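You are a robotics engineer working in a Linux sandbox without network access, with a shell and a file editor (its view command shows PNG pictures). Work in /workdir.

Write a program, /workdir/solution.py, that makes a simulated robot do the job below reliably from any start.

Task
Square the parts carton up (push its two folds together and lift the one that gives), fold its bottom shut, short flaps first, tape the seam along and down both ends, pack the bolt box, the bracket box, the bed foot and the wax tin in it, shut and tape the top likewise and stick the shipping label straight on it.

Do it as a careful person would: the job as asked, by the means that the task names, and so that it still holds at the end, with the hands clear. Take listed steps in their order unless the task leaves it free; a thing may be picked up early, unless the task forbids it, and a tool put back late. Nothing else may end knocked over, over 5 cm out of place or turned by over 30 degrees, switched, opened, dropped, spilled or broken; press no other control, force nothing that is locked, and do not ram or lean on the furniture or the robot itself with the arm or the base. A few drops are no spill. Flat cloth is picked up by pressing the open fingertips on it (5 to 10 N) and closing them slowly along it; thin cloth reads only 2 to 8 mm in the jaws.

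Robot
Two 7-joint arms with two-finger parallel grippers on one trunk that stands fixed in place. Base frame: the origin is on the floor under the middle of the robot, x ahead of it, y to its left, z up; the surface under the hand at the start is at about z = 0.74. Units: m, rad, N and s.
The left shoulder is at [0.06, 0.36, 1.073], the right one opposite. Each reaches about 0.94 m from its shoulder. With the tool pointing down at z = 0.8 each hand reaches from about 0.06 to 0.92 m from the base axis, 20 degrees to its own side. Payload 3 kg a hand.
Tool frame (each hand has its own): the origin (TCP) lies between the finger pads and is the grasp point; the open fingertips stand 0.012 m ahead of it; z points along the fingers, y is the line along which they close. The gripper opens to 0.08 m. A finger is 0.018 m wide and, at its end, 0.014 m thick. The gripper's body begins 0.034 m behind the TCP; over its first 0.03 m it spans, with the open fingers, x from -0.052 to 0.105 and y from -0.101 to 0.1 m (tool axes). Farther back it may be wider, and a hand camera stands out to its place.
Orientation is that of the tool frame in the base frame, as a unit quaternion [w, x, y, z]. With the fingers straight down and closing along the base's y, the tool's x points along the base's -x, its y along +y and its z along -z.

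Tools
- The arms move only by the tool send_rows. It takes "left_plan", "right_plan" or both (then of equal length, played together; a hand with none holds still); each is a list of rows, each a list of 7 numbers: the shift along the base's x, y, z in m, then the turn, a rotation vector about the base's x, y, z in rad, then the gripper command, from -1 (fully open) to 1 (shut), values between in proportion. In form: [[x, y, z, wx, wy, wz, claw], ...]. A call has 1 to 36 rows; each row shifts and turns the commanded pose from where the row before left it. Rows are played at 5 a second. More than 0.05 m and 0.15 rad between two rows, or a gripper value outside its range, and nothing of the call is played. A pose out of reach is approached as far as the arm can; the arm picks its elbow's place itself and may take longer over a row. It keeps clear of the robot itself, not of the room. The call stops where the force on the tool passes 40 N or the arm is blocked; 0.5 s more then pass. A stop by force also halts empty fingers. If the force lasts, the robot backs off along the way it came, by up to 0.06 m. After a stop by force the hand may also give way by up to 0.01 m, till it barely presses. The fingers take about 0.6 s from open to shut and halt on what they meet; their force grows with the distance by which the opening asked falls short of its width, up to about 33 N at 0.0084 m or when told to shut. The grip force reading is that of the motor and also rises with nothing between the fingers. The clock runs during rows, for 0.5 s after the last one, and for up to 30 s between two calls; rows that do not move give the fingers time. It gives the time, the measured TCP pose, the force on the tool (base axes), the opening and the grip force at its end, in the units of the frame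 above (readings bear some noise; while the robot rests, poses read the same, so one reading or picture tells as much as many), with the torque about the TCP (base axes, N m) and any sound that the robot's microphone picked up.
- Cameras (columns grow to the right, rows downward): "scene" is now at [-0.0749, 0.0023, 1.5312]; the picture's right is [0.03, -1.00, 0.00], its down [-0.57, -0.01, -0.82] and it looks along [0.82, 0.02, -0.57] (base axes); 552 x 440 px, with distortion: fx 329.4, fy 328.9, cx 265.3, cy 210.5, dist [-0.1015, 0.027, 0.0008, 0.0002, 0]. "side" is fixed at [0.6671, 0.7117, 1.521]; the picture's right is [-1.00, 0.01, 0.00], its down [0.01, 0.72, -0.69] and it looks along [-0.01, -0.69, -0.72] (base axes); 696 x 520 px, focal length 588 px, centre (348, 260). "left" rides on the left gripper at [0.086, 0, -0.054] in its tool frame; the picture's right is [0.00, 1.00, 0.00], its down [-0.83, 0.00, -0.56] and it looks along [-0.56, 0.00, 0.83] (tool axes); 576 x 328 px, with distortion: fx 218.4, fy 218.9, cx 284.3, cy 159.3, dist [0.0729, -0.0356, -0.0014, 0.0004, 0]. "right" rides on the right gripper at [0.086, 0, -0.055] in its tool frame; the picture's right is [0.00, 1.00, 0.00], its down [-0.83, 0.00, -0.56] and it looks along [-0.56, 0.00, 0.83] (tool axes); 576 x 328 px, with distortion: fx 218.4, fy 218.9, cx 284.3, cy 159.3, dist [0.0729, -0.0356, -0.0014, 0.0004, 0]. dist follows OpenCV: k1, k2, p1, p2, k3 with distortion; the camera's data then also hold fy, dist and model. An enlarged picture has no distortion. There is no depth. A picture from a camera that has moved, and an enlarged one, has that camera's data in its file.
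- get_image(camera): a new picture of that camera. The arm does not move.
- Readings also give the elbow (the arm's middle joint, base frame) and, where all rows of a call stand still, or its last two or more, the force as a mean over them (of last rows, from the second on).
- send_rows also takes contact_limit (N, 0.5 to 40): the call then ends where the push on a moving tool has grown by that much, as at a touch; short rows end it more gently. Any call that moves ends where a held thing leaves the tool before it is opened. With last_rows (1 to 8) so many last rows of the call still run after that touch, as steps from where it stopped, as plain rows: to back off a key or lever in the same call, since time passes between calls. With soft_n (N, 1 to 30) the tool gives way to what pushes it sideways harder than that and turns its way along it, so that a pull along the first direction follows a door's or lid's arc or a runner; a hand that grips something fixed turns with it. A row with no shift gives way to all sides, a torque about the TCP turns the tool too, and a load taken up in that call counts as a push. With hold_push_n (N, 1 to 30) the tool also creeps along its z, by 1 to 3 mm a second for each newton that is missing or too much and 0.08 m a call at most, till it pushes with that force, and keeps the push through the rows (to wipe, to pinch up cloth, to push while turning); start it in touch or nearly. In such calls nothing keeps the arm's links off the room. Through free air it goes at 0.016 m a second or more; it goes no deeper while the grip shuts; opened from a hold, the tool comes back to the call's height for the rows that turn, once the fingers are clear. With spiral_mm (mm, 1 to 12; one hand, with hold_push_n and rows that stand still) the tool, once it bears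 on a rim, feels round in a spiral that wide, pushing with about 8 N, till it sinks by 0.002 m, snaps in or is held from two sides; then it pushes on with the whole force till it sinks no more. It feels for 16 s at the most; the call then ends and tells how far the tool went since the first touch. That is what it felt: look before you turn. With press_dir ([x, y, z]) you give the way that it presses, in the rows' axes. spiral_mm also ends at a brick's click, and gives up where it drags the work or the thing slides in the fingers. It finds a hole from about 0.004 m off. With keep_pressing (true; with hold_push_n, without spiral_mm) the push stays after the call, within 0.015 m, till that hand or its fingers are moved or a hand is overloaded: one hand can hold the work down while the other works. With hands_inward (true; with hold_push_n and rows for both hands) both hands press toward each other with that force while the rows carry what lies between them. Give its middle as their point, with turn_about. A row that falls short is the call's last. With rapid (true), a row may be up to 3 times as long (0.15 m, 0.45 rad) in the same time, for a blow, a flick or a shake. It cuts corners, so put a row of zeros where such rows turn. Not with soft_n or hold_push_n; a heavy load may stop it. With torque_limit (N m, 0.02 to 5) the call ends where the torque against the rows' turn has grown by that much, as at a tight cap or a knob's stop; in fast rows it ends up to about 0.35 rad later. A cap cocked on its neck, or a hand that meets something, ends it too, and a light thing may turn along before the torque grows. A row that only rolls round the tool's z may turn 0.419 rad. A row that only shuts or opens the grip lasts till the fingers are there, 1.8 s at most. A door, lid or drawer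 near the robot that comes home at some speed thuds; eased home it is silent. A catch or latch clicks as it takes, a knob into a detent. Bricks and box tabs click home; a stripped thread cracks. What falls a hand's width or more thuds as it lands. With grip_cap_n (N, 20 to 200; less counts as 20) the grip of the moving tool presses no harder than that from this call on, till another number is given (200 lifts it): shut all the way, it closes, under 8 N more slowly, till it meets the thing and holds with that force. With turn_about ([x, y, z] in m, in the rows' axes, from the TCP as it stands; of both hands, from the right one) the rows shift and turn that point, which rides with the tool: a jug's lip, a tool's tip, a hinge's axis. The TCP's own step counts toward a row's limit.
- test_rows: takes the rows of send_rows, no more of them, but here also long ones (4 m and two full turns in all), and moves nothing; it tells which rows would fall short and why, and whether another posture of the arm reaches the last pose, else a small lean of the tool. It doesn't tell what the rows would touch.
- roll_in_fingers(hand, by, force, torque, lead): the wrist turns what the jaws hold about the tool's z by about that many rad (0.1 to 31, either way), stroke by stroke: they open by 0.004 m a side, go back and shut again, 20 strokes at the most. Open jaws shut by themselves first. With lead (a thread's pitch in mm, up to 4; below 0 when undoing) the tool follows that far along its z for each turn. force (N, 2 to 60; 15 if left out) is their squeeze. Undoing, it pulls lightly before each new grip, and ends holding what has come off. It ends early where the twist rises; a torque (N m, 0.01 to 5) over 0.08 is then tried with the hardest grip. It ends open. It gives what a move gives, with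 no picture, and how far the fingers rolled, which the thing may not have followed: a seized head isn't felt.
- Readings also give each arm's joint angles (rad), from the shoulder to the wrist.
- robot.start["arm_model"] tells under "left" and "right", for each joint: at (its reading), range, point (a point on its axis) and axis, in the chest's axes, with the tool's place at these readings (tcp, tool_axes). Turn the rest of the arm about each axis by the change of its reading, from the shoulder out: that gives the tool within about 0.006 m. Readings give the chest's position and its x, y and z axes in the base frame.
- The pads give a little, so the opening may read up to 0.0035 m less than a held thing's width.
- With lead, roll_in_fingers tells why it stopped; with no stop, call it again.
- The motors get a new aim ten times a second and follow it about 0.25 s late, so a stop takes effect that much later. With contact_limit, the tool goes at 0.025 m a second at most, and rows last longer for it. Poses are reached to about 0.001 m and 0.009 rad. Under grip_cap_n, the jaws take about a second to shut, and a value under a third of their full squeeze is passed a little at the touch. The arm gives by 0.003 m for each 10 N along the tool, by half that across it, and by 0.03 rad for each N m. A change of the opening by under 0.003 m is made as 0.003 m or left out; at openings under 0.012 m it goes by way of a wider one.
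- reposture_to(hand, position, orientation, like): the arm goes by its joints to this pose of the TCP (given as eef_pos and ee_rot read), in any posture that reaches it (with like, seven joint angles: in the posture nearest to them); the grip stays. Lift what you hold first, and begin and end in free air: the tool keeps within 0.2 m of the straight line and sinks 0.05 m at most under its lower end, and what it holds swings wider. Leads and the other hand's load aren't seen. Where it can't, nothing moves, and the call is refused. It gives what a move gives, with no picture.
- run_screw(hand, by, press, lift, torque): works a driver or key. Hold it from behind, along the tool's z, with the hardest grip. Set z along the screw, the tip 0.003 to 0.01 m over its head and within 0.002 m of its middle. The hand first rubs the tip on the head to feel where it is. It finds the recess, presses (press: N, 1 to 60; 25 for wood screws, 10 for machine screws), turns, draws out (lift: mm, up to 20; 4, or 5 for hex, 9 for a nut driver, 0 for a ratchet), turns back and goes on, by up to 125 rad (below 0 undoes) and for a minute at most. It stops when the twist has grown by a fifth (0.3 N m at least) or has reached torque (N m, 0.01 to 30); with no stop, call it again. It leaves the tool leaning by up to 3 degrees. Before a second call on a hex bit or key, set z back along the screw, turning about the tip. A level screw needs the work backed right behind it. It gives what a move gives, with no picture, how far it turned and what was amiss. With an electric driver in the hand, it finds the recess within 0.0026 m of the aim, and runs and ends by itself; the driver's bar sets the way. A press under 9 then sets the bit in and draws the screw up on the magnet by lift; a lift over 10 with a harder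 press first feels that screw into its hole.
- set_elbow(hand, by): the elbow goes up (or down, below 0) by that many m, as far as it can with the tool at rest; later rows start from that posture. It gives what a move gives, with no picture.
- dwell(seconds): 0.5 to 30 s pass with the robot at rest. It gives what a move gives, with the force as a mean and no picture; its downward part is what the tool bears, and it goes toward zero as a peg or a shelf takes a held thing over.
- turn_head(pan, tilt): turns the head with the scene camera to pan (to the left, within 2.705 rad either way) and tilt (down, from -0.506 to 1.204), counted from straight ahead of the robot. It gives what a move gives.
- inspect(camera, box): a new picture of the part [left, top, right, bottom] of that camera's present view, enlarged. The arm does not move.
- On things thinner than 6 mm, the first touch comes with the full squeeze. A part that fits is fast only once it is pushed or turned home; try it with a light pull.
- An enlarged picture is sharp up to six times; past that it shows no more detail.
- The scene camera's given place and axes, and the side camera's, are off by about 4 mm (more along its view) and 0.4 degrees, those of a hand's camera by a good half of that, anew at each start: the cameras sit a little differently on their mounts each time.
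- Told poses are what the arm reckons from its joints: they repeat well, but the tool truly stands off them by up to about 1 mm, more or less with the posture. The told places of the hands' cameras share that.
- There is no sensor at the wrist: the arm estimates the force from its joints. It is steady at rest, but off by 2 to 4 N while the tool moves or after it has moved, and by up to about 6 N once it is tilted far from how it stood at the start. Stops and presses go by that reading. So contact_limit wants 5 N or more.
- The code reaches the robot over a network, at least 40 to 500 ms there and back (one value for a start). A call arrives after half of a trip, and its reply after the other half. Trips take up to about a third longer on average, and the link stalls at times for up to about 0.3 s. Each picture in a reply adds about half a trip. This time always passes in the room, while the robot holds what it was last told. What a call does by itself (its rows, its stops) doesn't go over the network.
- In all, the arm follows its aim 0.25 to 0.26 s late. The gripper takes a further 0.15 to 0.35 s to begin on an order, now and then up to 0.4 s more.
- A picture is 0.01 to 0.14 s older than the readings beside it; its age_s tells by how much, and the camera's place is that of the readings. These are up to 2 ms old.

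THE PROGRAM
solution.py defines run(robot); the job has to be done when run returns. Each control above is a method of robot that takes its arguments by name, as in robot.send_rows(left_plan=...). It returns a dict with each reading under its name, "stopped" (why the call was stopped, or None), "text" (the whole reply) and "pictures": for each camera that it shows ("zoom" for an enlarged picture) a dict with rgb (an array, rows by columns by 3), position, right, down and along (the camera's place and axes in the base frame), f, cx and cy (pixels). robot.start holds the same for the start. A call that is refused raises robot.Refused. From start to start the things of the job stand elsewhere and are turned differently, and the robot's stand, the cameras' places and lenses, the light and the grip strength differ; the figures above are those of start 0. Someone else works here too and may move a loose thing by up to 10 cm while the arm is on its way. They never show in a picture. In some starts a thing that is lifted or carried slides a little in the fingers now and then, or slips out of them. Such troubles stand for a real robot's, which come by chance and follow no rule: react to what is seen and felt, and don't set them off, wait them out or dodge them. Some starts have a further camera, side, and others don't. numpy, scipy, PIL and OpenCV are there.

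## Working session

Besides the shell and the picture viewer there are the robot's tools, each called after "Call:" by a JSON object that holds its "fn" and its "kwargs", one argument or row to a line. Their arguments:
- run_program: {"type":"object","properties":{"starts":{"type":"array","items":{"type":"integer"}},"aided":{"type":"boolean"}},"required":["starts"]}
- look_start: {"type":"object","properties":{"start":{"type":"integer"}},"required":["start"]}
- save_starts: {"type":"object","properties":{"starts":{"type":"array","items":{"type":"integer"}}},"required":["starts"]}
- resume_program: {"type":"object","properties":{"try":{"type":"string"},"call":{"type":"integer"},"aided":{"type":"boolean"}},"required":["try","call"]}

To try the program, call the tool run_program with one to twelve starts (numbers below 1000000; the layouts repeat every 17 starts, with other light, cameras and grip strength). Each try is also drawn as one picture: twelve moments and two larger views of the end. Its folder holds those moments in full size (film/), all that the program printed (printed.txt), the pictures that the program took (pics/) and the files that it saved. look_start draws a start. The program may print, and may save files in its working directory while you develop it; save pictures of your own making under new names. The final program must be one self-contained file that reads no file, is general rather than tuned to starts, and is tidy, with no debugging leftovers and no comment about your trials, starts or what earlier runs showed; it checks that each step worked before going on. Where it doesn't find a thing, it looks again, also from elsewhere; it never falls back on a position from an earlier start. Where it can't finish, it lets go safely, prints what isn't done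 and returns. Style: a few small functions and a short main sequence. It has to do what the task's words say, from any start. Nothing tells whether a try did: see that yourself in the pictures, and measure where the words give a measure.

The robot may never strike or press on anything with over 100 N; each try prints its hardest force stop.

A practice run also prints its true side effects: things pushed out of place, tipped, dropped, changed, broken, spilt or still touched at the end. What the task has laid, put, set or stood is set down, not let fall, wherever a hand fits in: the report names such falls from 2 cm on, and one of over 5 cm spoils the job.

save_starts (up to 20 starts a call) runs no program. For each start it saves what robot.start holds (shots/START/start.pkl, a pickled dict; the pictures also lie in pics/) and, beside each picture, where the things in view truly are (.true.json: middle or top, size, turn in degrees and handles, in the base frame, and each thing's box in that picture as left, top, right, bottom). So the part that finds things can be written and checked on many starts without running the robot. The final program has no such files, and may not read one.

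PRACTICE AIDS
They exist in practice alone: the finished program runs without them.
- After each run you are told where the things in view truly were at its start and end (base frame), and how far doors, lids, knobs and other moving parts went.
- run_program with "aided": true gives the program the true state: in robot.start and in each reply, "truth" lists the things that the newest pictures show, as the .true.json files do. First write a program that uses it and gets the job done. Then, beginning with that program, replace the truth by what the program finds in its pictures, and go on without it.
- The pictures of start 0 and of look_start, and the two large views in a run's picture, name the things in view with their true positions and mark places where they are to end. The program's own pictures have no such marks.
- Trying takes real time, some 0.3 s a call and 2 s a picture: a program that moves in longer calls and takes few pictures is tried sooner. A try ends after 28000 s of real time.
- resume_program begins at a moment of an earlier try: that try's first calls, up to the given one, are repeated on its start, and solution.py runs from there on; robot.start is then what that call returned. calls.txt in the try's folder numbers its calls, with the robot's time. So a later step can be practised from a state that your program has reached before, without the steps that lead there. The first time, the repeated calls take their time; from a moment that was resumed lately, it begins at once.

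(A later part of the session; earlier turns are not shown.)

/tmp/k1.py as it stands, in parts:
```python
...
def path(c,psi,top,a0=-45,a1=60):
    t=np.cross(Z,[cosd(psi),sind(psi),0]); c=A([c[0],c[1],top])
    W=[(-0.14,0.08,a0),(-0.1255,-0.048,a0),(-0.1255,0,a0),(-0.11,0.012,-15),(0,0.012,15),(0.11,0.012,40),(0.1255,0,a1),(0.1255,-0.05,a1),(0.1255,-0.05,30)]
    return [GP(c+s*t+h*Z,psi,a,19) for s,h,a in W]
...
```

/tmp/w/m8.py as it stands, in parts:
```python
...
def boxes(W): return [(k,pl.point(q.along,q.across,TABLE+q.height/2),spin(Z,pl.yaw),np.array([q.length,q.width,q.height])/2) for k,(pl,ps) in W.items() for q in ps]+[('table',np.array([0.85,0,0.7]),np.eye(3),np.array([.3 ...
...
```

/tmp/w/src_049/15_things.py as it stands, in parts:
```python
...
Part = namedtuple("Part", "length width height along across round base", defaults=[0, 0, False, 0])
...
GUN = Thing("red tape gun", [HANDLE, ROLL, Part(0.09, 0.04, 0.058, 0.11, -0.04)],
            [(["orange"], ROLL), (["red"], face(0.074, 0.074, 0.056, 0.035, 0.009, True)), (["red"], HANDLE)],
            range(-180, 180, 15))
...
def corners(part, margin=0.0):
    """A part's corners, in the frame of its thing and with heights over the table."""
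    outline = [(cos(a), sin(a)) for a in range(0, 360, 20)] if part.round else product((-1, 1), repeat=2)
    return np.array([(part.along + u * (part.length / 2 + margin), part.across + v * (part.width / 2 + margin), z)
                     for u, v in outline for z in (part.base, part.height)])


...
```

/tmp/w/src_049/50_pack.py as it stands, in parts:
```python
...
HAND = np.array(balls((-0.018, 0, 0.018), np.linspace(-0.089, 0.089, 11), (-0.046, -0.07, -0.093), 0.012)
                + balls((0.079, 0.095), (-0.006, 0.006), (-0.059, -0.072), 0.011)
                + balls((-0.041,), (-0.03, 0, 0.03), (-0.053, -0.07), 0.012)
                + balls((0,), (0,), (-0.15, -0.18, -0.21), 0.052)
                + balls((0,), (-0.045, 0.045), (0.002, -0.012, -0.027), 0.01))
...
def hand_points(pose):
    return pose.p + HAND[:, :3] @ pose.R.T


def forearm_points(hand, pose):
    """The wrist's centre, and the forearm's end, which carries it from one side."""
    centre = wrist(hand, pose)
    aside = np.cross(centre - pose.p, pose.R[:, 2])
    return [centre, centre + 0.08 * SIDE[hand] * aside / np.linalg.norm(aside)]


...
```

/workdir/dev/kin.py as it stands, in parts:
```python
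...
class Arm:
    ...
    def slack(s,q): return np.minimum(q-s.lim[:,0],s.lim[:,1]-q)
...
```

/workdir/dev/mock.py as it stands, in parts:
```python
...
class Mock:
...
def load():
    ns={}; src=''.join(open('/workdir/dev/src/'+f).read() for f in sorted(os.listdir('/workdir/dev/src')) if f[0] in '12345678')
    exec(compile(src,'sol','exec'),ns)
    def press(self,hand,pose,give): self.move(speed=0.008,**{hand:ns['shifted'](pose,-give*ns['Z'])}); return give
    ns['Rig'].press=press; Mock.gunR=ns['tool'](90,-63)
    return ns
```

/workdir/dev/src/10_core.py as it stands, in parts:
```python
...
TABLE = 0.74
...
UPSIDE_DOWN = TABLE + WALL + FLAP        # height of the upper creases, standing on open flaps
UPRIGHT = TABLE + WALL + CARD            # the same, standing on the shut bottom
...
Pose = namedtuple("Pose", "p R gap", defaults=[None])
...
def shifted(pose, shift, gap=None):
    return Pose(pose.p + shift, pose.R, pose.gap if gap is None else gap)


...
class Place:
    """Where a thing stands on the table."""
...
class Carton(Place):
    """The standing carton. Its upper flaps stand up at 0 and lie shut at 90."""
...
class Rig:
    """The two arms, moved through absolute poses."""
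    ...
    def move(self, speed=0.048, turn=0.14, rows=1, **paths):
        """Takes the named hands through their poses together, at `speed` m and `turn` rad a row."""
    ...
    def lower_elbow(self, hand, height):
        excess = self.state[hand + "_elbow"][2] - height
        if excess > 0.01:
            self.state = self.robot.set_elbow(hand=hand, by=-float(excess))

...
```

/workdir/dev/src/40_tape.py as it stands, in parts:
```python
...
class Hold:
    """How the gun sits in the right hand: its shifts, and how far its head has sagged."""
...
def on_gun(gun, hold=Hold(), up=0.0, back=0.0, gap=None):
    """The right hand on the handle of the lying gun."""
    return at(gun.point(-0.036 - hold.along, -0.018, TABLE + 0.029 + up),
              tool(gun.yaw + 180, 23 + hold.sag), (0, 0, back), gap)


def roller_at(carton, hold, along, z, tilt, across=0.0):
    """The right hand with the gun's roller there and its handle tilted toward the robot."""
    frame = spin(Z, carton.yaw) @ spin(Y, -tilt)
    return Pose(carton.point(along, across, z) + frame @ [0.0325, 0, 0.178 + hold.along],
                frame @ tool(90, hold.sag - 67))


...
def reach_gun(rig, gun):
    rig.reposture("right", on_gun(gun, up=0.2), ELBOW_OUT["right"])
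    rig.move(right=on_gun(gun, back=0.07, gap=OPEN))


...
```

View /tmp/m.png

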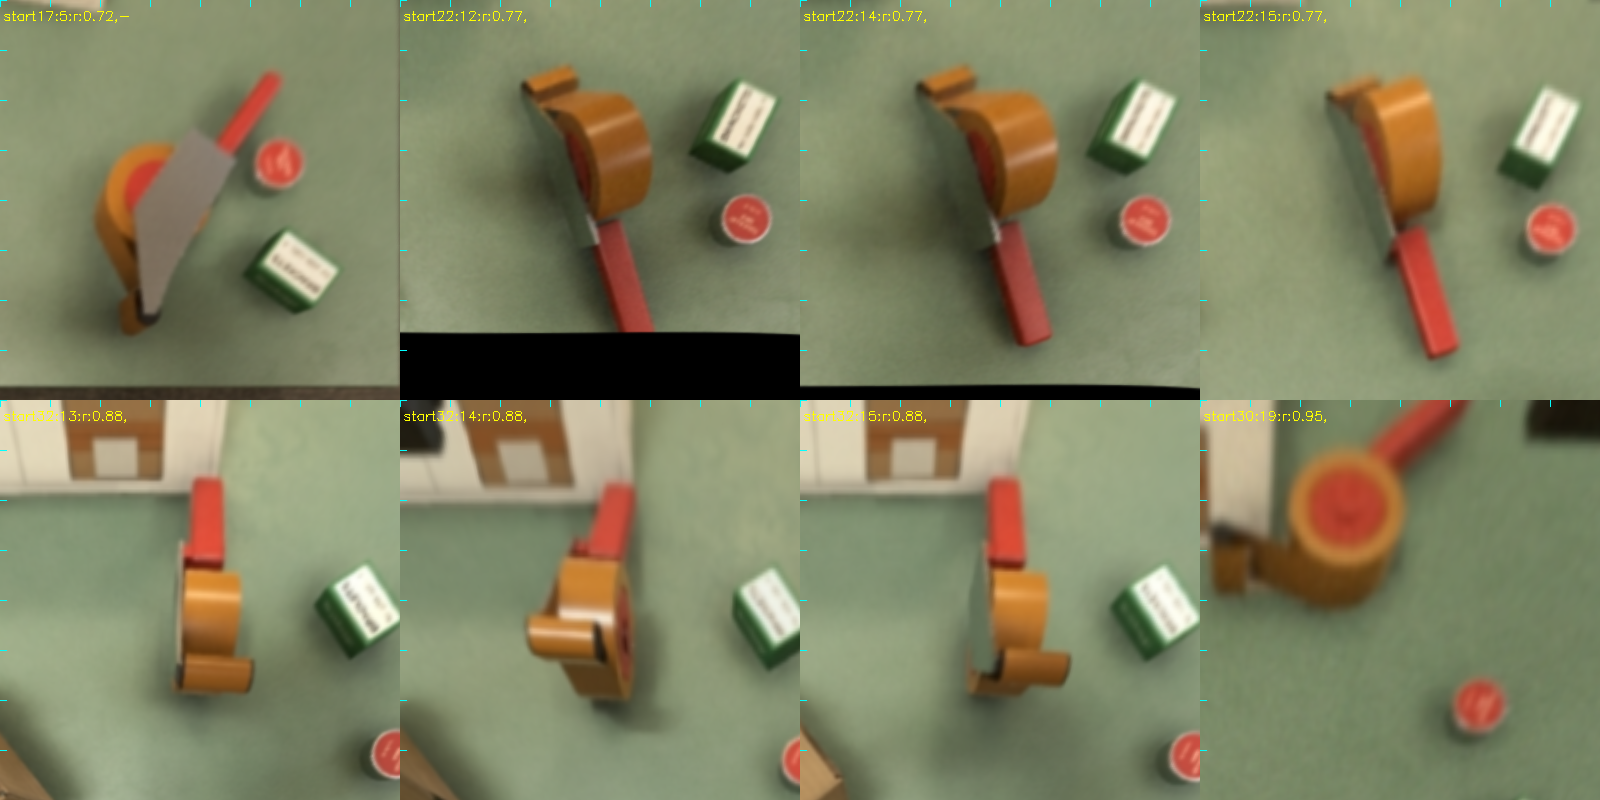

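```bash
cd /workdir/dev; cat mock.py; cat /tmp/w/m8.py; cat /tmp/w/m15.py; grep -l lay_tape /tmp/w/*.py
```

```text
import numpy as np, sys, os
sys.path.insert(0,'/workdir/dev'); os.chdir('/tmp/w')
import kin, links, swivel, warnings; warnings.simplefilter('ignore')
from scipy.spatial.transform import Rotation as Rot
class Mock:
    class Refused(Exception): pass
    def __init__(s,quiet=False):
        s.arm=kin.load(0); s.t=0; s.q={}; s.c={}; s.g={'left':.08,'right':.08}; s.worst=0; s.quiet=quiet; s.card=0.0035; s.gun=False; s.boxes=[]; s.margin=0.015; s.margin2=0.04; s.near=(9,)
        for h,y in(('left',0.26),('right',-0.18)):
            s.c[h]=(np.array([0.58,y,1.21]),np.diag([-1.,1,-1])); s.q[h],_=s.arm[h].ik(*s.c[h],np.array([0,0,0,2.1,0,1,0.]))
        s.start=s.read()
    def read(s):
        d={'t':s.t,'stopped':None,'text':''}
        for h in s.q:
            p,R=s.c[h]; x,y,z,w=Rot.from_matrix(R).as_quat()
            d.update({h+'_eef_pos':list(p),h+'_ee_rot':[w,x,y,z],h+'_finger_gap':max(s.g[h],s.card),h+'_joint angles':list(s.q[h]),h+'_wrist_force':[0,0,0],h+'_grasp_force':0,h+'_elbow':list(s.arm[h].fk(s.q[h])[2][3])})
        return d
    def parts(s):
        o={h:links.spheres(s.q[h],sd,-sd) for h,sd in(('left',1),('right',-1))}
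        if s.gun:
            p,R=s.c['right']; fr=R@s.gunR.T; r=p-fr@[0.0325,0,0.178]
            o['right']+=[(r+fr@[0.0325,0,z],0.016,'handle') for z in np.arange(0.16,0.29,0.015)]+[(r+fr@[0.0595+0.026*np.cos(b),0,0.107+0.026*np.sin(b)],0.03,'roll') for b in np.arange(0,6.2,0.78)]
        return o
    def send_rows(s,**k):
        f=sys._getframe(1)
        while f.f_code.co_name in('move','_logged','both','travel','grip','press','<lambda>'): f=f.f_back
        hs=[h for h in s.q if h+'_plan' in k]; n=len(k[hs[0]+'_plan']); st={h:[0,9,0,0] for h in hs}; j4={h:9 for h in hs}; near=(9,); near2=(9,)
        for i in range(n):
            for h in hs:
                r=k[h+'_plan'][i]
                assert np.linalg.norm(r[:3])<=0.05 and np.linalg.norm(r[3:6])<=0.15 and -1<=r[6]<=1
                p,R=s.c[h]; s.c[h]=(p+r[:3],Rot.from_rotvec(r[3:6]).as_matrix()@R); s.g[h]=(1-r[6])*0.04
                q,e=s.arm[h].ik(*s.c[h],s.q[h]); t=st[h]; t[3]=max(t[3],abs(q-s.q[h]).max()); s.q[h]=q; t[0]=max(t[0],e); j4[h]=min(j4[h],q[3])
                if s.arm[h].slack(q).min()<t[1]: t[1]=s.arm[h].slack(q).min(); t[2]=s.arm[h].slack(q).argmin()+1
            o=s.parts(); near2=min(near2,links.gap(o['left'],o['right']))
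            for h in hs:
                for name,c,Rb,half in s.boxes:
                    for p,r,w in o[h]:
                        near=min(near,(np.linalg.norm(np.maximum(abs((p-c)@Rb)-half,0))-r,h+' '+w,name))
        for h in hs:
            if not s.quiet and j4[h]<0.9: print('  %s:%d %s j4 %.2f'%(f.f_code.co_name,f.f_lineno,h,j4[h]))
            t=st[h]; s.worst=max(s.worst,t[0])
            if not s.quiet and (t[0]>0.001 or t[1]<0.05 or t[3]>0.45): print('  %s:%d %s err %.3f slack %.2f j%d jump %.2f'%(f.f_code.co_name,f.f_lineno,h,*t),s.q[h].round(1))
        s.near=min(s.near,near)
        if not s.quiet and near[0]<s.margin: print('  %s:%d near %.3f %s-%s'%(f.f_code.co_name,f.f_lineno,*near))
        if not s.quiet and near2[0]<s.margin2: print('  %s:%d arms %.3f %s-%s'%(f.f_code.co_name,f.f_lineno,*near2))
        s.t+=n*0.2+0.75; return s.read()
    def set_elbow(s,hand,by):
        arm=s.arm[hand]; q=s.q[hand].copy(); goal=arm.fk(q)[2][3][2]+by; out=1 if hand=='left' else -1; first=True
        for _ in range(200):
            p,R,P,X=arm.fk(q); J=np.vstack([np.cross(X,p-P).T,X.T]); n=np.linalg.svd(J)[2][-1]
            dE=np.cross(X[:3],P[3]-P[:3]).T@n[:3]
            if dE[2]*by<0: n=-n
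            if (P[3][2]-goal)*by>=0: break
            q2=q+0.02*n
            if arm.slack(q2).min()<0.035: break
            q,_=arm.ik(*s.c[hand],q2)
        s.q[hand]=q; s.t+=1.5; return s.read()
    def dwell(s,seconds): s.t+=seconds; return s.read()
    def reposture_to(s,hand,position,orientation,like):
        w,x,y,z=orientation; s.c[hand]=(np.array(position),Rot.from_quat([x,y,z,w]).as_matrix())
        s.q[hand],e=s.arm[hand].ik(*s.c[hand],np.array(like,float)); s.t+=4
        if not s.quiet: print('  repost',hand,'%.3f'%e)
        return s.read()
def load():
    ns={}; src=''.join(open('/workdir/dev/src/'+f).read() for f in sorted(os.listdir('/workdir/dev/src')) if f[0] in '12345678')
    exec(compile(src,'sol','exec'),ns)
    def press(self,hand,pose,give): self.move(speed=0.008,**{hand:ns['shifted'](pose,-give*ns['Z'])}); return give
    ns['Rig'].press=press; Mock.gunR=ns['tool'](90,-63)
    return ns
import sys; sys.path.insert(0,'/workdir/dev')
import mock,layouts,time; globals().update(mock.load())
np.set_printoptions(precision=2,suppress=True,linewidth=200)
def carton_boxes(c):
    R=spin(Z,c.yaw); o=[]
    for s in(1,-1):
        o.append(('wall',c.point(0,s*HALF_W,0.792),R,np.array([HALF_L,.002,.052]))); o.append(('end',c.point(s*HALF_L,0,0.792),R,np.array([.002,HALF_W,.052])))
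        Rl=R@spin(X,s*c.long_flaps); o.append(('long',c.point(0,s*HALF_W,c.rim)+Rl[:,2]*FLAP/2,Rl,np.array([HALF_L,.002,FLAP/2])))
        Rs=R@spin(Y,-s*c.short_flaps); o.append(('short',c.point(s*HALF_L,0,c.rim)+Rs[:,2]*FLAP/2,Rs,np.array([.002,HALF_W,FLAP/2])))
    return o
def world(n):
    T=layouts.things(n); T.setdefault('red tape gun',dict(centre=[0.764,-0.371 if n==11 else -0.271],yaw=10))
    return {t.name:(Place(*T[t.name]['centre'][:2],T[t.name]['yaw']),t.parts) for t in (BOLT_BOX,BRACKET_BOX,BED_FOOT,WAX_TIN,GUN,FEEDER)}
def boxes(W): return [(k,pl.point(q.along,q.across,TABLE+q.height/2),spin(Z,pl.yaw),np.array([q.length,q.width,q.height])/2) for k,(pl,ps) in W.items() for q in ps]+[('table',np.array([0.85,0,0.7]),np.eye(3),np.array([.31,.7,.04]))]
def show(g):
    lean=np.degrees(np.arcsin(g.pick.R[2,0])); l2=np.degrees(np.arcsin(g.put.R[2,0])); roll=np.degrees(np.arcsin(g.pick.R[2,1]))
    return '%s y%d>%d d%d>%d%s r%d x%.2f'%(g.hand[0],wrist_yaw(g.hand,g.pick.R),wrist_yaw(g.hand,g.put.R),round(lean),round(l2),' roll%d'%roll if abs(roll)>1 else '',1e3*g.room,(g.pick.p[0]+HAND[:,:3]@g.pick.R[0]+HAND[:,3]).max())
def sim(it,g,B,clear):
    m=mock.Mock(); rig=Rig(m); m.card=it.parts[0].width; m.margin=0.0; m.margin2=0.02; m.boxes=B
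    rig.travel(clear,**{g.hand:shifted(g.pick,0.04*Z,OPEN)}); carry(rig,it,g,clear); m.quiet=True; rig.home([g.hand])
if __name__=='__main__':
  for n in map(int,sys.argv[1:]):
    W=world(n); c=Carton(0.675,max(0.04,W[GUN.name][0].y+0.245),-45,UPRIGHT,-65,-42); o='%2d'%n
    flat=(Place(0.615,np.clip(W[GUN.name][0].y+0.28,-0.055,0.11),90),[Part(0.37,0.254,0.0125)])
    for it in (BOLT_BOX,BRACKET_BOX,BED_FOOT,WAX_TIN):
        p=W.pop(it.name)[0]; obs=list(W.values())
        if plan_packing(it,p,c,obs).room<0.005:
            free=[Place(x,y) for x in np.arange(0.62,0.83,0.04) for y in np.arange(-0.5,0.51,0.04) if distances(np.array([[x,y,TABLE]]),obs+[flat,(c,OPEN_CARTON)])[0]>0.085]
            t=time.time(); f=plan_fetching(it,p,c,obs+[flat],free); sim(it,f,boxes(W),0.88)
            R=f.put.R@f.pick.R.T; q=f.put.p-R@(f.pick.p-p.point()); p=Place(q[0],q[1],p.yaw+np.degrees(np.arctan2(R[1,0],R[0,0])))
            o+=' FETCH '+show(f)+str(q[:2])+'%.0fs'%(time.time()-t)
        W[it.name]=(p,it.parts)
    for it in (BOLT_BOX,BRACKET_BOX,BED_FOOT,WAX_TIN):
        p=W.pop(it.name)[0]; obs=list(W.values())
        g=plan_packing(it,p,c,obs); o+=' | '+show(g); sim(it,g,carton_boxes(c)+boxes(W),0.96)
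    print(o)
import sys; sys.argv=['x']; sys.path.insert(0,'/tmp/w')
from m8 import *
for gy,sp in ((-0.271,Place(0.66,0.04,-45)),(-0.171,Place(0.643,0.074,-45))):
    print('=====',sp); m=mock.Mock(); m.margin2=0.02; m.margin=0.004; rig=Rig(m); rig.home(); gun=Place(0.764,gy,10); GB=boxes({'gun':(gun,GUN.parts)}); m.boxes=GB
    def H(): q=m.quiet; m.boxes=GB; rig.home(); m.quiet=q
    stand_up(rig,Lying(0.615,gy+0.358,90,87),sp); H()
    for rim,l,s in ((UPSIDE_DOWN,0,0),(UPRIGHT,-64,-42)):
        print('-- rim',rim); c=Carton(sp.x,sp.y,-47,rim,l,s)
        if rim==UPRIGHT:
            c0=Carton(0.665,sp.y,0,rim,0,0); shift_by_flap(rig,c0,sp); H(); spread_long_flaps(rig,c); H(); spread_short_flaps(rig,c); H()
        fold_short_flaps(rig,c); H(); fold_long_flaps(rig,c); H()
        m.boxes=GB[-1:]; m.card=0.022; reach_gun(rig,gun); take_gun(rig,gun); m.gun=True; lay_tape(rig,c); m.gun=False; put_gun_back(rig,gun); m.card=0.0035; H()
        if rim==UPSIDE_DOWN: turn_over(rig,c,sp); H()
    L=Place(0.86,0.33,-90); reach_label(rig,L); take_label(rig,L); stick_label(rig,c); H()
/tmp/w/m1.py
/tmp/w/m15.py
/tmp/w/m2.py
/tmp/w/m3.py
```

```bash
cd /workdir/dev; sed -i 's/def press(self,hand,pose,give): self.move(speed=0.008,\*\*{hand:ns\[.shifted.\](pose,-give\*ns\[.Z.\])}); return give/def press(self,hand,pose,give,d=np.array([0,0,-1.])): k=give if d[2] else 0.011; self.move(speed=0.008,**{hand:ns["shifted"](pose,k*d)}); return k/; s/(90,-63)/(90,-67)/' mock.py; grep -n "def press" mock.py; cat links.py | head -40; cat > /tmp/w/m20.py <<'E'
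import sys; sys.argv=['x']; sys.path.insert(0,'/tmp/w')
from m8 import *
G=on_gun(Place(0,0)); load=(np.vstack([corners(p) for p in GUN.parts])+TABLE*Z-G.p)@G.R
def low(start,goal,n,clear=0.045):
    rv=Rotation.from_matrix(goal.R@start.R.T).as_rotvec(); o=[]
    for s in np.linspace(0,1,n+1)[1:]:
        P=Pose(start.p+(goal.p-start.p)*s,Rotation.from_rotvec(rv*s).as_matrix()@start.R)
        z=min((P.p+load@P.R.T)[:,2].min(),(hand_points(P)[:,2]-HAND[:,3]).min(),min(p[2] for p in forearm_points('right',P))-0.06)
        o.append(shifted(P,(TABLE+clear-z)*Z))
    return o
for gy,sp in ((-0.271,Place(0.66,0.04,-45)),(-0.171,Place(0.643,0.074,-45)),(-0.371,Place(0.66,0.04,-45))):
  for rim in UPSIDE_DOWN,UPRIGHT:
    print('=====',gy,rim); m=mock.Mock(); m.margin2=0.02; m.margin=0.02; rig=Rig(m); gun=Place(0.764,gy,10); c=Carton(sp.x,sp.y,-47,rim,90,95)
    m.card=0.022; reach_gun(rig,gun); rig.move(right=on_gun(gun,up=0.045)); m.gun=True
    m.boxes=boxes({'carton':(c,[Part(0.227,0.157,rim-TABLE+0.055)])})
    ready=roller_at(Place(0.76,-0.24,-25),Hold(),0,0.797,15)
    wall=roller_at(c,Hold(),0.1136+0.04,rim-0.058,-50)
    for k,P in enumerate(low(rig.aim['right'],ready,6)+[wall]):
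        if k==6: rig.lower_elbow('right',rim+0.2)
        rig.move(right=P,speed=0.025,turn=0.1); fr=P.R@m.gunR.T
        if gy==-0.271 or k>4: print(k,'tcp',P.p,'roller',P.p-fr@[0.0325,0,0.178],'q',m.q['right'].round(1),'elb %.2f'%rig.state['right_elbow'][2],'slack %.2f'%m.arm['right'].slack(m.q['right']).min())
E
python3 /tmp/w/m20.py
```

```text
68:    def press(self,hand,pose,give,d=np.array([0,0,-1.])): k=give if d[2] else 0.011; self.move(speed=0.008,**{hand:ns["shifted"](pose,k*d)}); return k
import numpy as np
from swivel import Rz,Ry
def frames(q,side):
    q=np.array(q)*([1,1,1,1,1,1,1] if side<0 else [-1,1,-1,1,-1,1,-1])
    S=np.array([0.06,0.36*side,1.073]); R3=Rz(q[0])@Ry(q[1])@Rz(q[2]); E=S+R3@[.0825,0,.316]; R4=R3@Ry(q[3]); W=E+R4@[-.0825,0,.384]
    R5=R4@Rz(q[4]); R6=R5@Ry(q[5]); F=W+R6@[-.088,0,0]; R7=R6@Rz(q[6]); T=F+0.207*R7[:,2]
    return dict(S=S,R3=R3,E=E,R4=R4,W=W,R5=R5,R6=R6,F=F,R7=R7,T=T)
def spheres(q,side,g=1,hand=True):
    f=frames(q,side); o=[]
    for s in (0.4,0.7): o.append((f['S']+f['R3']@[0,0,.316*s],0.065,'upper'))
    for y in(-.05,.05): o.append((f['E']+f['R4']@[0,y,0],0.068,'elbow'))
    for z in(-.3,-.26,-.22): o.append((f['W']+f['R5']@[0,0,z],0.06,'fore'))
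    for y,z,r in((.035,-.17,.05),(.07,-.13,.035),(.085,-.09,.035),(.088,-.05,.04),(.08,0,.052),(.03,0,.055)): o.append((f['W']+f['R5']@[0,g*y,z],r,'neck'))
    o.append((f['W']+f['R6']@[0,-g*.005,0],0.052,'l6'))
    for z in(-.035,0,.04,.08): o.append((f['F']+f['R6']@[0,0,z],0.05,'l7'))
    if hand:
        for y in np.linspace(-.075,.075,5):
            for z in(-.06,-.08): o.append((f['T']+f['R7']@[0,y,z],0.03,'hand'))
        o.append((f['T']+f['R7']@[.087,0,-.065],0.024,'cam')); o.append((f['T']+f['R7']@[-.036,0,-.06],0.02,'box'))
    return o
def gap(a,b):
    A=np.array([s[0] for s in a]);B=np.array([s[0] for s in b]); d=np.linalg.norm(A[:,None]-B,axis=2)-np.array([s[1] for s in a])[:,None]-np.array([s[1] for s in b])
    i,j=np.unravel_index(d.argmin(),d.shape); return d[i,j],a[i][2],b[j][2]
===== -0.271 0.9179999999999999
  repost right 0.000
0 tcp [ 0.73 -0.28  0.85] roller [ 0.91 -0.33  0.82] q [-1.   1.3  1.2  1.8 -1.4  0.8 -2.3] elb 1.14 slack 0.48
1 tcp [ 0.74 -0.27  0.89] roller [ 0.89 -0.34  0.82] q [-1.   1.3  1.3  1.8 -1.2  0.8 -2.1] elb 1.13 slack 0.42
2 tcp [ 0.74 -0.26  0.93] roller [ 0.86 -0.34  0.82] q [-1.1  1.4  1.4  1.8 -1.   0.8 -1.9] elb 1.12 slack 0.36
3 tcp [ 0.74 -0.25  0.96] roller [ 0.83 -0.32  0.81] q [-1.1  1.4  1.4  1.8 -0.9  0.7 -1.7] elb 1.11 slack 0.31
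4 tcp [ 0.74 -0.24  0.98] roller [ 0.79 -0.29  0.81] q [-1.1  1.5  1.4  1.9 -0.8  0.5 -1.4] elb 1.10 slack 0.27
5 tcp [ 0.75 -0.23  0.98] roller [ 0.76 -0.24  0.8 ] q [-1.1  1.5  1.4  2.  -0.8  0.2 -1.1] elb 1.09 slack 0.26
6 tcp [ 0.87 -0.19  0.95] roller [ 0.76 -0.07  0.86] q [-0.7  1.6  1.4  1.4 -0.2  0.4 -0.5] elb 1.05 slack 0.14
===== -0.271 0.8444999999999999
  repost right 0.000
0 tcp [ 0.73 -0.28  0.85] roller [ 0.91 -0.33  0.82] q [-1.   1.3  1.2  1.8 -1.4  0.8 -2.3] elb 1.14 slack 0.48
1 tcp [ 0.74 -0.27  0.89] roller [ 0.89 -0.34  0.82] q [-1.   1.3  1.3  1.8 -1.2  0.8 -2.1] elb 1.13 slack 0.42
2 tcp [ 0.74 -0.26  0.93] roller [ 0.86 -0.34  0.82] q [-1.1  1.4  1.4  1.8 -1.   0.8 -1.9] elb 1.12 slack 0.36
3 tcp [ 0.74 -0.25  0.96] roller [ 0.83 -0.32  0.81] q [-1.1  1.4  1.4  1.8 -0.9  0.7 -1.7] elb 1.11 slack 0.31
4 tcp [ 0.74 -0.24  0.98] roller [ 0.79 -0.29  0.81] q [-1.1  1.5  1.4  1.9 -0.8  0.5 -1.4] elb 1.10 slack 0.27
5 tcp [ 0.75 -0.23  0.98] roller [ 0.76 -0.24  0.8 ] q [-1.1  1.5  1.4  2.  -0.8  0.2 -1.1] elb 1.09 slack 0.26
  <module>:20 right err 0.000 slack 0.03 j2 jump 0.09 [-0.7  1.7  1.4  1.3 -0.2  0.4 -0.6]
  <module>:20 near 0.014 right roll-table
6 tcp [ 0.87 -0.19  0.88] roller [ 0.76 -0.07  0.79] q [-0.7  1.7  1.4  1.3 -0.2  0.4 -0.6] elb 1.02 slack 0.03
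===== -0.171 0.9179999999999999
  repost right 0.000
5 tcp [ 0.75 -0.23  0.98] roller [ 0.76 -0.24  0.8 ] q [-1.1  1.5  1.4  2.  -0.8  0.3 -1.1] elb 1.08 slack 0.23
6 tcp [ 0.85 -0.15  0.95] roller [ 0.75 -0.04  0.86] q [-0.7  1.6  1.4  1.5 -0.3  0.3 -0.4] elb 1.05 slack 0.13
===== -0.171 0.8444999999999999
  repost right 0.000
5 tcp [ 0.75 -0.23  0.98] roller [ 0.76 -0.24  0.8 ] q [-1.1  1.5  1.4  2.  -0.8  0.3 -1.1] elb 1.08 slack 0.23
  <module>:20 right err 0.000 slack 0.03 j2 jump 0.10 [-0.7  1.7  1.4  1.4 -0.2  0.3 -0.6]
  <module>:20 near 0.014 right roll-table
6 tcp [ 0.85 -0.15  0.88] roller [ 0.75 -0.04  0.79] q [-0.7  1.7  1.4  1.4 -0.2  0.3 -0.6] elb 1.02 slack 0.03
===== -0.371 0.9179999999999999
  repost right 0.000
5 tcp [ 0.75 -0.23  0.98] roller [ 0.76 -0.24  0.8 ] q [-1.1  1.4  1.4  2.  -0.7  0.2 -1.2] elb 1.10 slack 0.30
6 tcp [ 0.87 -0.19  0.95] roller [ 0.76 -0.07  0.86] q [-0.7  1.6  1.4  1.4 -0.2  0.4 -0.5] elb 1.06 slack 0.17
===== -0.371 0.8444999999999999
  repost right 0.000
5 tcp [ 0.75 -0.23  0.98] roller [ 0.76 -0.24  0.8 ] q [-1.1  1.4  1.4  2.  -0.7  0.2 -1.2] elb 1.10 slack 0.30
  <module>:20 right err 0.000 slack 0.03 j2 jump 0.09 [-0.7  1.7  1.4  1.3 -0.2  0.4 -0.6]
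  <module>:20 near 0.014 right roll-table
6 tcp [ 0.87 -0.19  0.88] roller [ 0.76 -0.07  0.79] q [-0.7  1.7  1.4  1.3 -0.2  0.4 -0.6] elb 1.02 slack 0.03
```

```bash
cd /workdir/dev; wc -l src/*.py; cat src/10_core.py src/15_things.py
```

```text
  276 src/10_core.py
   57 src/15_things.py
  227 src/20_vision.py
  189 src/30_carton.py
  137 src/40_tape.py
  154 src/50_pack.py
   54 src/60_label.py
  261 src/70_job.py
  162 src/90_dev.py
 1517 total
"""Squares up, tapes, packs, shuts and labels the parts carton.

Lengths are in metres and angles in degrees. Places on a thing are given
"along" and "across" it, heights in the base frame.
"""
from collections import namedtuple
from contextlib import suppress
from dataclasses import dataclass, replace
from functools import partial
from itertools import product
from operator import itemgetter

import cv2
import numpy as np
from scipy.spatial.transform import Rotation

SIDE = {"left": 1, "right": -1}
BOTH = tuple(SIDE)
TABLE = 0.74
OPEN, SHUT = 0.08, 0.0
TIP = (0, 0, 0.012)                      # the fingertips, in the tool frame
X, Y, Z = np.eye(3)

CARD = 0.0035
HALF_L, HALF_W = 0.1118, 0.0768          # the carton's middle to the middle of its walls
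WALL, FLAP = 0.101, 0.077
FLAT_L, FLAT_W = 0.185, 0.127            # half sizes of the flat carton
UPSIDE_DOWN = TABLE + WALL + FLAP        # height of the upper creases, standing on open flaps
UPRIGHT = TABLE + WALL + CARD            # the same, standing on the shut bottom
SPREAD = -65                             # how far the long flaps stay spread for packing
CREASE_TIME = 2.0                        # seconds for which a crease is held bent


class Snag(Exception):
    """A move did not go as planned; the step may be tried again."""


class Failed(Exception):
    """The job cannot be carried on."""


# ---------------------------------------------------------------- geometry

Pose = namedtuple("Pose", "p R gap", defaults=[None])


def sin(angle):
    return np.sin(np.radians(angle))


def cos(angle):
    return np.cos(np.radians(angle))


def wrap(angle, period=360):
    return (angle + period / 2) % period - period / 2


def spin(axis, angle):
    return Rotation.from_rotvec(axis * np.radians(angle)).as_matrix()


def tool(yaw=0, pitch=0, roll=0):
    """The fingers' orientation: down at zero, closing along y, the camera toward the robot."""
    return spin(Z, yaw) @ spin(Y, pitch) @ spin(X, roll) @ np.diag([-1.0, 1, -1])


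def at(point, R, local=TIP, gap=None):
    """The pose that brings the tool's own point `local` to `point`."""
    return Pose(np.asarray(point, float) - R @ local, R, gap)


def shifted(pose, shift, gap=None):
    return Pose(pose.p + shift, pose.R, pose.gap if gap is None else gap)


@dataclass
class Place:
    """Where a thing stands on the table."""
    x: float
    y: float
    yaw: float = 0.0

    def point(self, along=0.0, across=0.0, z=TABLE):
        return np.array([self.x, self.y, z]) + spin(Z, self.yaw) @ [along, across, 0]

    def toward(self, goal, share):
        return Place(*(a + (b - a) * share for a, b in
                       ((self.x, goal.x), (self.y, goal.y), (self.yaw, goal.yaw))))

    def near(self, other, distance, angle=360):
        return (np.hypot(self.x - other.x, self.y - other.y) < distance
                and abs(wrap(self.yaw - other.yaw, 180)) < angle)

    def facing(self, yaw):
        """The same place for a thing whose ends are alike, its yaw within 90 of `yaw`."""
        return replace(self, yaw=yaw + wrap(self.yaw - yaw, 180))


def carried(pose, start, goal):
    """The pose that goes along with a thing that is moved from `start` to `goal`."""
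    turn = spin(Z, goal.yaw - start.yaw)
    return Pose(goal.point() + turn @ (pose.p - start.point()), turn @ pose.R, pose.gap)


@dataclass
class Lying(Place):
    """The carton on its side. Its short walls lie flat at 0 and stand square at 90."""
    opening: float = 0.0

    def flat(self):
        """Where its middle would be if it fell flat."""
        return Place(*self.point(-HALF_W * (1 - cos(self.opening)))[:2], self.yaw)


@dataclass
class Carton(Place):
    """The standing carton. Its upper flaps stand up at 0 and lie shut at 90."""
    rim: float = UPRIGHT
    long_flaps: float = 0.0
    short_flaps: float = 0.0
    skew: float = 0.0


SPOT = Place(0.66, 0.04, -45)            # where, and at which heading, the carton is worked on


# ---------------------------------------------------------------- the arms

SHOULDER = {hand: np.array([0.06, side * 0.36, 1.073]) for hand, side in SIDE.items()}
HOME = {hand: Pose(np.array([0.58, SPOT.y + side * 0.22, 1.21]), tool(), OPEN)
        for hand, side in SIDE.items()}
HOME_JOINTS = {"left": [0.09, -0.1, 0.1, 1.83, 0, 1.41, 0.18],
               "right": [0.16, -0.04, 0.17, 1.76, 0, 1.42, 0.33]}


def wrist_yaw(hand, R):
    """The tool's yaw, counted within the range through which that wrist can turn."""
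    _, _, z, w = Rotation.from_matrix(R @ tool()).as_quat()
    middle = -65 * SIDE[hand]
    return middle + wrap(np.degrees(2 * np.arctan2(z, w)) - middle)


def wrist(hand, pose):
    """Where the wrist's centre comes to lie."""
    joint = pose.p - 0.207 * pose.R[:, 2]
    toward = pose.R[:, :2] @ pose.R[:, :2].T @ (SHOULDER[hand] - joint)
    return joint + 0.088 * toward / np.linalg.norm(toward)


def reach_left(hand, pose):
    return 0.715 - np.linalg.norm(wrist(hand, pose) - SHOULDER[hand])


class Rig:
    """The two arms, moved through absolute poses."""

    def __init__(self, robot):
        self.robot = robot
        self.state = robot.start
        self.aim = {hand: self.pose(hand)._replace(gap=OPEN) for hand in SIDE}

    def pose(self, hand):
        w, x, y, z = self.state[hand + "_ee_rot"]
        return Pose(np.array(self.state[hand + "_eef_pos"]),
                    Rotation.from_quat([x, y, z, w]).as_matrix())

    def gap(self, hand):
        return self.state[hand + "_finger_gap"]

    def settle(self, hands):
        """Takes the measured poses as the commanded ones."""
        for hand in hands:
            self.aim[hand] = self.pose(hand)._replace(gap=self.aim[hand].gap)

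    def move(self, speed=0.048, turn=0.14, rows=1, **paths):
        """Takes the named hands through their poses together, at `speed` m and `turn` rad a row."""
        paths = {hand: [path] if isinstance(path, Pose) else path for hand, path in paths.items()}
        plans = {hand: [] for hand in paths}
        for k in range(max(map(len, paths.values()))):
            steps = {}
            for hand, path in paths.items():
                last, goal = self.aim[hand], path[min(k, len(path) - 1)]
                steps[hand] = np.r_[goal.p - last.p, Rotation.from_matrix(goal.R @ last.R.T).as_rotvec()]
                self.aim[hand] = goal._replace(gap=last.gap if goal.gap is None else goal.gap)
            count = int(np.ceil(max(max(np.linalg.norm(s[:3]) / speed, np.linalg.norm(s[3:]) / turn, rows)
                                    for s in steps.values()) - 1e-6))
            for hand, step in steps.items():
                plans[hand] += [[*(step / count).tolist(), float(1 - 2 * self.aim[hand].gap / OPEN)]] * count
        for k in range(0, max(map(len, plans.values())), 36):
            self.state = self.robot.send_rows(**{hand + "_plan": plan[k:k + 36] for hand, plan in plans.items()})
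            if self.state["stopped"]:
                self.settle(paths)
                raise Snag(self.state["stopped"])
        if any(np.linalg.norm(self.pose(hand).p - self.aim[hand].p) > 0.025 for hand in paths):
            self.settle(paths)
            raise Snag("a hand fell short of its aim")

    def both(self, path, **pace):
        """Moves both hands through path(side), the side being 1 for the left and -1 for the right."""
        self.move(left=path(1), right=path(-1), **pace)

    def grip(self, hand, gap):
        self.move(rows=4, **{hand: self.aim[hand]._replace(gap=gap)})

    def wait(self, seconds):
        self.state = self.robot.dwell(seconds=seconds)

    def travel(self, clear=1.0, **goals):
        """Goes up to the height `clear`, over, turning the way that the wrist allows, and down."""
        paths = {}
        for hand, goal in goals.items():
            start = self.aim[hand]
            yaws = wrist_yaw(hand, start.R), wrist_yaw(hand, goal.R)
            upright = spin(Z, -yaws[0]) @ start.R
            lean = Rotation.from_matrix(spin(Z, -yaws[1]) @ goal.R @ upright.T).as_rotvec()
            ends = [np.r_[p[:2], max(p[2], clear)] for p in (start.p, goal.p)]
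            over = [Pose(ends[0] + (ends[1] - ends[0]) * share,
                         spin(Z, np.interp(share, (0, 1), yaws))
                         @ Rotation.from_rotvec(lean * share).as_matrix() @ upright,
                         goal.gap if share else None) for share in np.linspace(0, 1, 5)]
            paths[hand] = [shifted(pose, min(reach_left(hand, pose) - spare, 0) * X)
                           for pose, spare in zip(over, (0.025, 0.045, 0.045, 0.045, 0.025))] + [goal]
        self.move(**paths)

    def reposture(self, hand, pose, joints):
        x, y, z, w = Rotation.from_matrix(pose.R).as_quat().tolist()
        self.state = self.robot.reposture_to(hand=hand, position=pose.p.tolist(),
                                             orientation=[w, x, y, z], like=list(joints))
        self.settle([hand])

    def lower_elbow(self, hand, height):
        excess = self.state[hand + "_elbow"][2] - height
        if excess > 0.01:
            self.state = self.robot.set_elbow(hand=hand, by=-float(excess))

    def home(self, hands=BOTH):
        """Brings empty hands to where their cameras overlook the table, the arms unwound."""
        self.travel(**{hand: HOME[hand] for hand in hands})
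        for hand in hands:
            if np.abs(np.subtract(self.state[hand + "_joint angles"], HOME_JOINTS[hand])).max() > 0.7:
                self.reposture(hand, HOME[hand], HOME_JOINTS[hand])

    def holds(self, hand):
        return self.aim[hand].gap == SHUT and self.gap(hand) > 0.002

    def set_down(self, hands):
        """Lowers the hands till what they hold touches something."""
        height = min(self.aim[hand].p[2] for hand in hands) - TABLE
        self.state = self.robot.send_rows(contact_limit=6, **{
            hand + "_plan": [[0, 0, -float(height) / 12, 0, 0, 0, float(1 - 2 * self.aim[hand].gap / OPEN)]] * 12 for hand in hands})
        self.settle(hands)

    def back_off(self, hands=BOTH):
        """Sets down what the hands hold, lets go and lifts them clear."""
        for hand in hands:
            with suppress(Snag, self.robot.Refused):
                if self.holds(hand):
                    self.set_down([hand])
                self.grip(hand, min(self.gap(hand) + 0.02, OPEN))
                back = shifted(self.aim[hand], -0.015 * self.aim[hand].R[:, 2])
                self.move(speed=0.02, **{hand: [back, shifted(back, 0.08 * Z)]})

    def pictures(self, cameras):
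        return [self.robot.get_image(camera=camera)["pictures"][camera] for camera in cameras]

    def press(self, hand, pose, give, direction=-Z):
        """Takes the hand on from `pose` till the arm gives by `give`; returns how far it went on."""
        depth = give
        for _ in range(8):
            self.move(speed=0.008, **{hand: shifted(pose, depth * direction)})
            missing = give - (self.aim[hand].p - self.pose(hand).p) @ direction
            if abs(missing) < 0.2 * give or depth > 0.024:
                break
            depth += missing
        return depth


# ---------------------------------------------------------------- the things of the job

Part = namedtuple("Part", "length width height along across round base", defaults=[0, 0, False, 0])
# A thing takes up its `parts`. It is known by its `coats`, (colours, part) pairs of which the later cover the earlier.
Thing = namedtuple("Thing", "name parts coats headings", defaults=[[0]])


def face(length, width, height, along=0, across=0, round=False):
    return Part(length, width, height, along, across, round, base=height)


def small_box(name, colour, length, width, height):
    body, sticker = Part(length, width, height), face(length - 0.008, width - 0.009, height)
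    return Thing(name, [body], [([colour], body), (["white", "brown", "grey"], sticker)], range(0, 180, 30))


BOLT_BOX = small_box("bolt box", "blue", 0.085, 0.048, 0.032)
BRACKET_BOX = small_box("bracket box", "green", 0.075, 0.052, 0.034)
BED_FOOT = Thing("bed foot", [Part(0.052, 0.052, 0.036, round=True)],
                 [(["brown"], Part(0.049, 0.049, 0.035, round=True))])
WAX_TIN = Thing("wax tin", [Part(0.053, 0.053, 0.025, round=True)], [(["red"], face(0.048, 0.048, 0.025, round=True))])
ITEMS = BOLT_BOX, BRACKET_BOX, BED_FOOT, WAX_TIN

HANDLE = Part(0.13, 0.022, 0.045, -0.088, -0.018, base=0.013)
ROLL = Part(0.106, 0.106, 0.058, 0.035, 0.009, True)
GUN = Thing("red tape gun", [HANDLE, ROLL, Part(0.09, 0.04, 0.058, 0.11, -0.04)],
            [(["orange"], ROLL), (["red"], face(0.074, 0.074, 0.056, 0.035, 0.009, True)), (["red"], HANDLE)],
            range(-180, 180, 15))
FEEDER = Thing("shipping label", [Part(0.12, 0.118, 0.075, 0, 0.03), Part(0.07, 0.105, 0.075)],
               [(["grey", "blue"], face(0.1, 0.09, 0.075, 0, 0.025)), (["white"], face(0.068, 0.105, 0.075))],
               range(-150, -29, 30))
STUCK_LABEL = Thing("label on the carton", [], [(["white"], face(0.105, 0.068, UPRIGHT + CARD - TABLE))], range(0, 180, 30))


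def corners(part, margin=0.0):
    """A part's corners, in the frame of its thing and with heights over the table."""
    outline = [(cos(a), sin(a)) for a in range(0, 360, 20)] if part.round else product((-1, 1), repeat=2)
    return np.array([(part.along + u * (part.length / 2 + margin), part.across + v * (part.width / 2 + margin), z)
                     for u, v in outline for z in (part.base, part.height)])


def carton_solids(carton):
    """The carton as convex sets of corners."""
    if isinstance(carton, Lying):
        shear, height = 0.075 * cos(carton.opening), 0.15 * sin(carton.opening) + 2 * CARD
        return [np.array([(u * 0.111 + lean, v * FLAT_W, z) for u, v in product((-1, 1), repeat=2)
                          for lean, z in ((shear, 0), (-shear, height))])]
    rim, length, width = carton.rim - TABLE, HALF_L + CARD / 2, HALF_W + CARD / 2
    solids = [corners(Part(2 * length, 2 * width, rim))]
    for side in 1, -1:
        solids.append([(u * HALF_L, side * (width - reach * sin(carton.long_flaps)), rim + reach * cos(carton.long_flaps))
                       for u, reach in product((-1, 1), (0, FLAP))])
        solids.append([(side * (length - reach * sin(carton.short_flaps)), v * (HALF_W - CARD),
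                        rim - CARD + reach * cos(carton.short_flaps)) for v, reach in product((-1, 1), (0, FLAP))])
    return [np.array(solid) for solid in solids]
```

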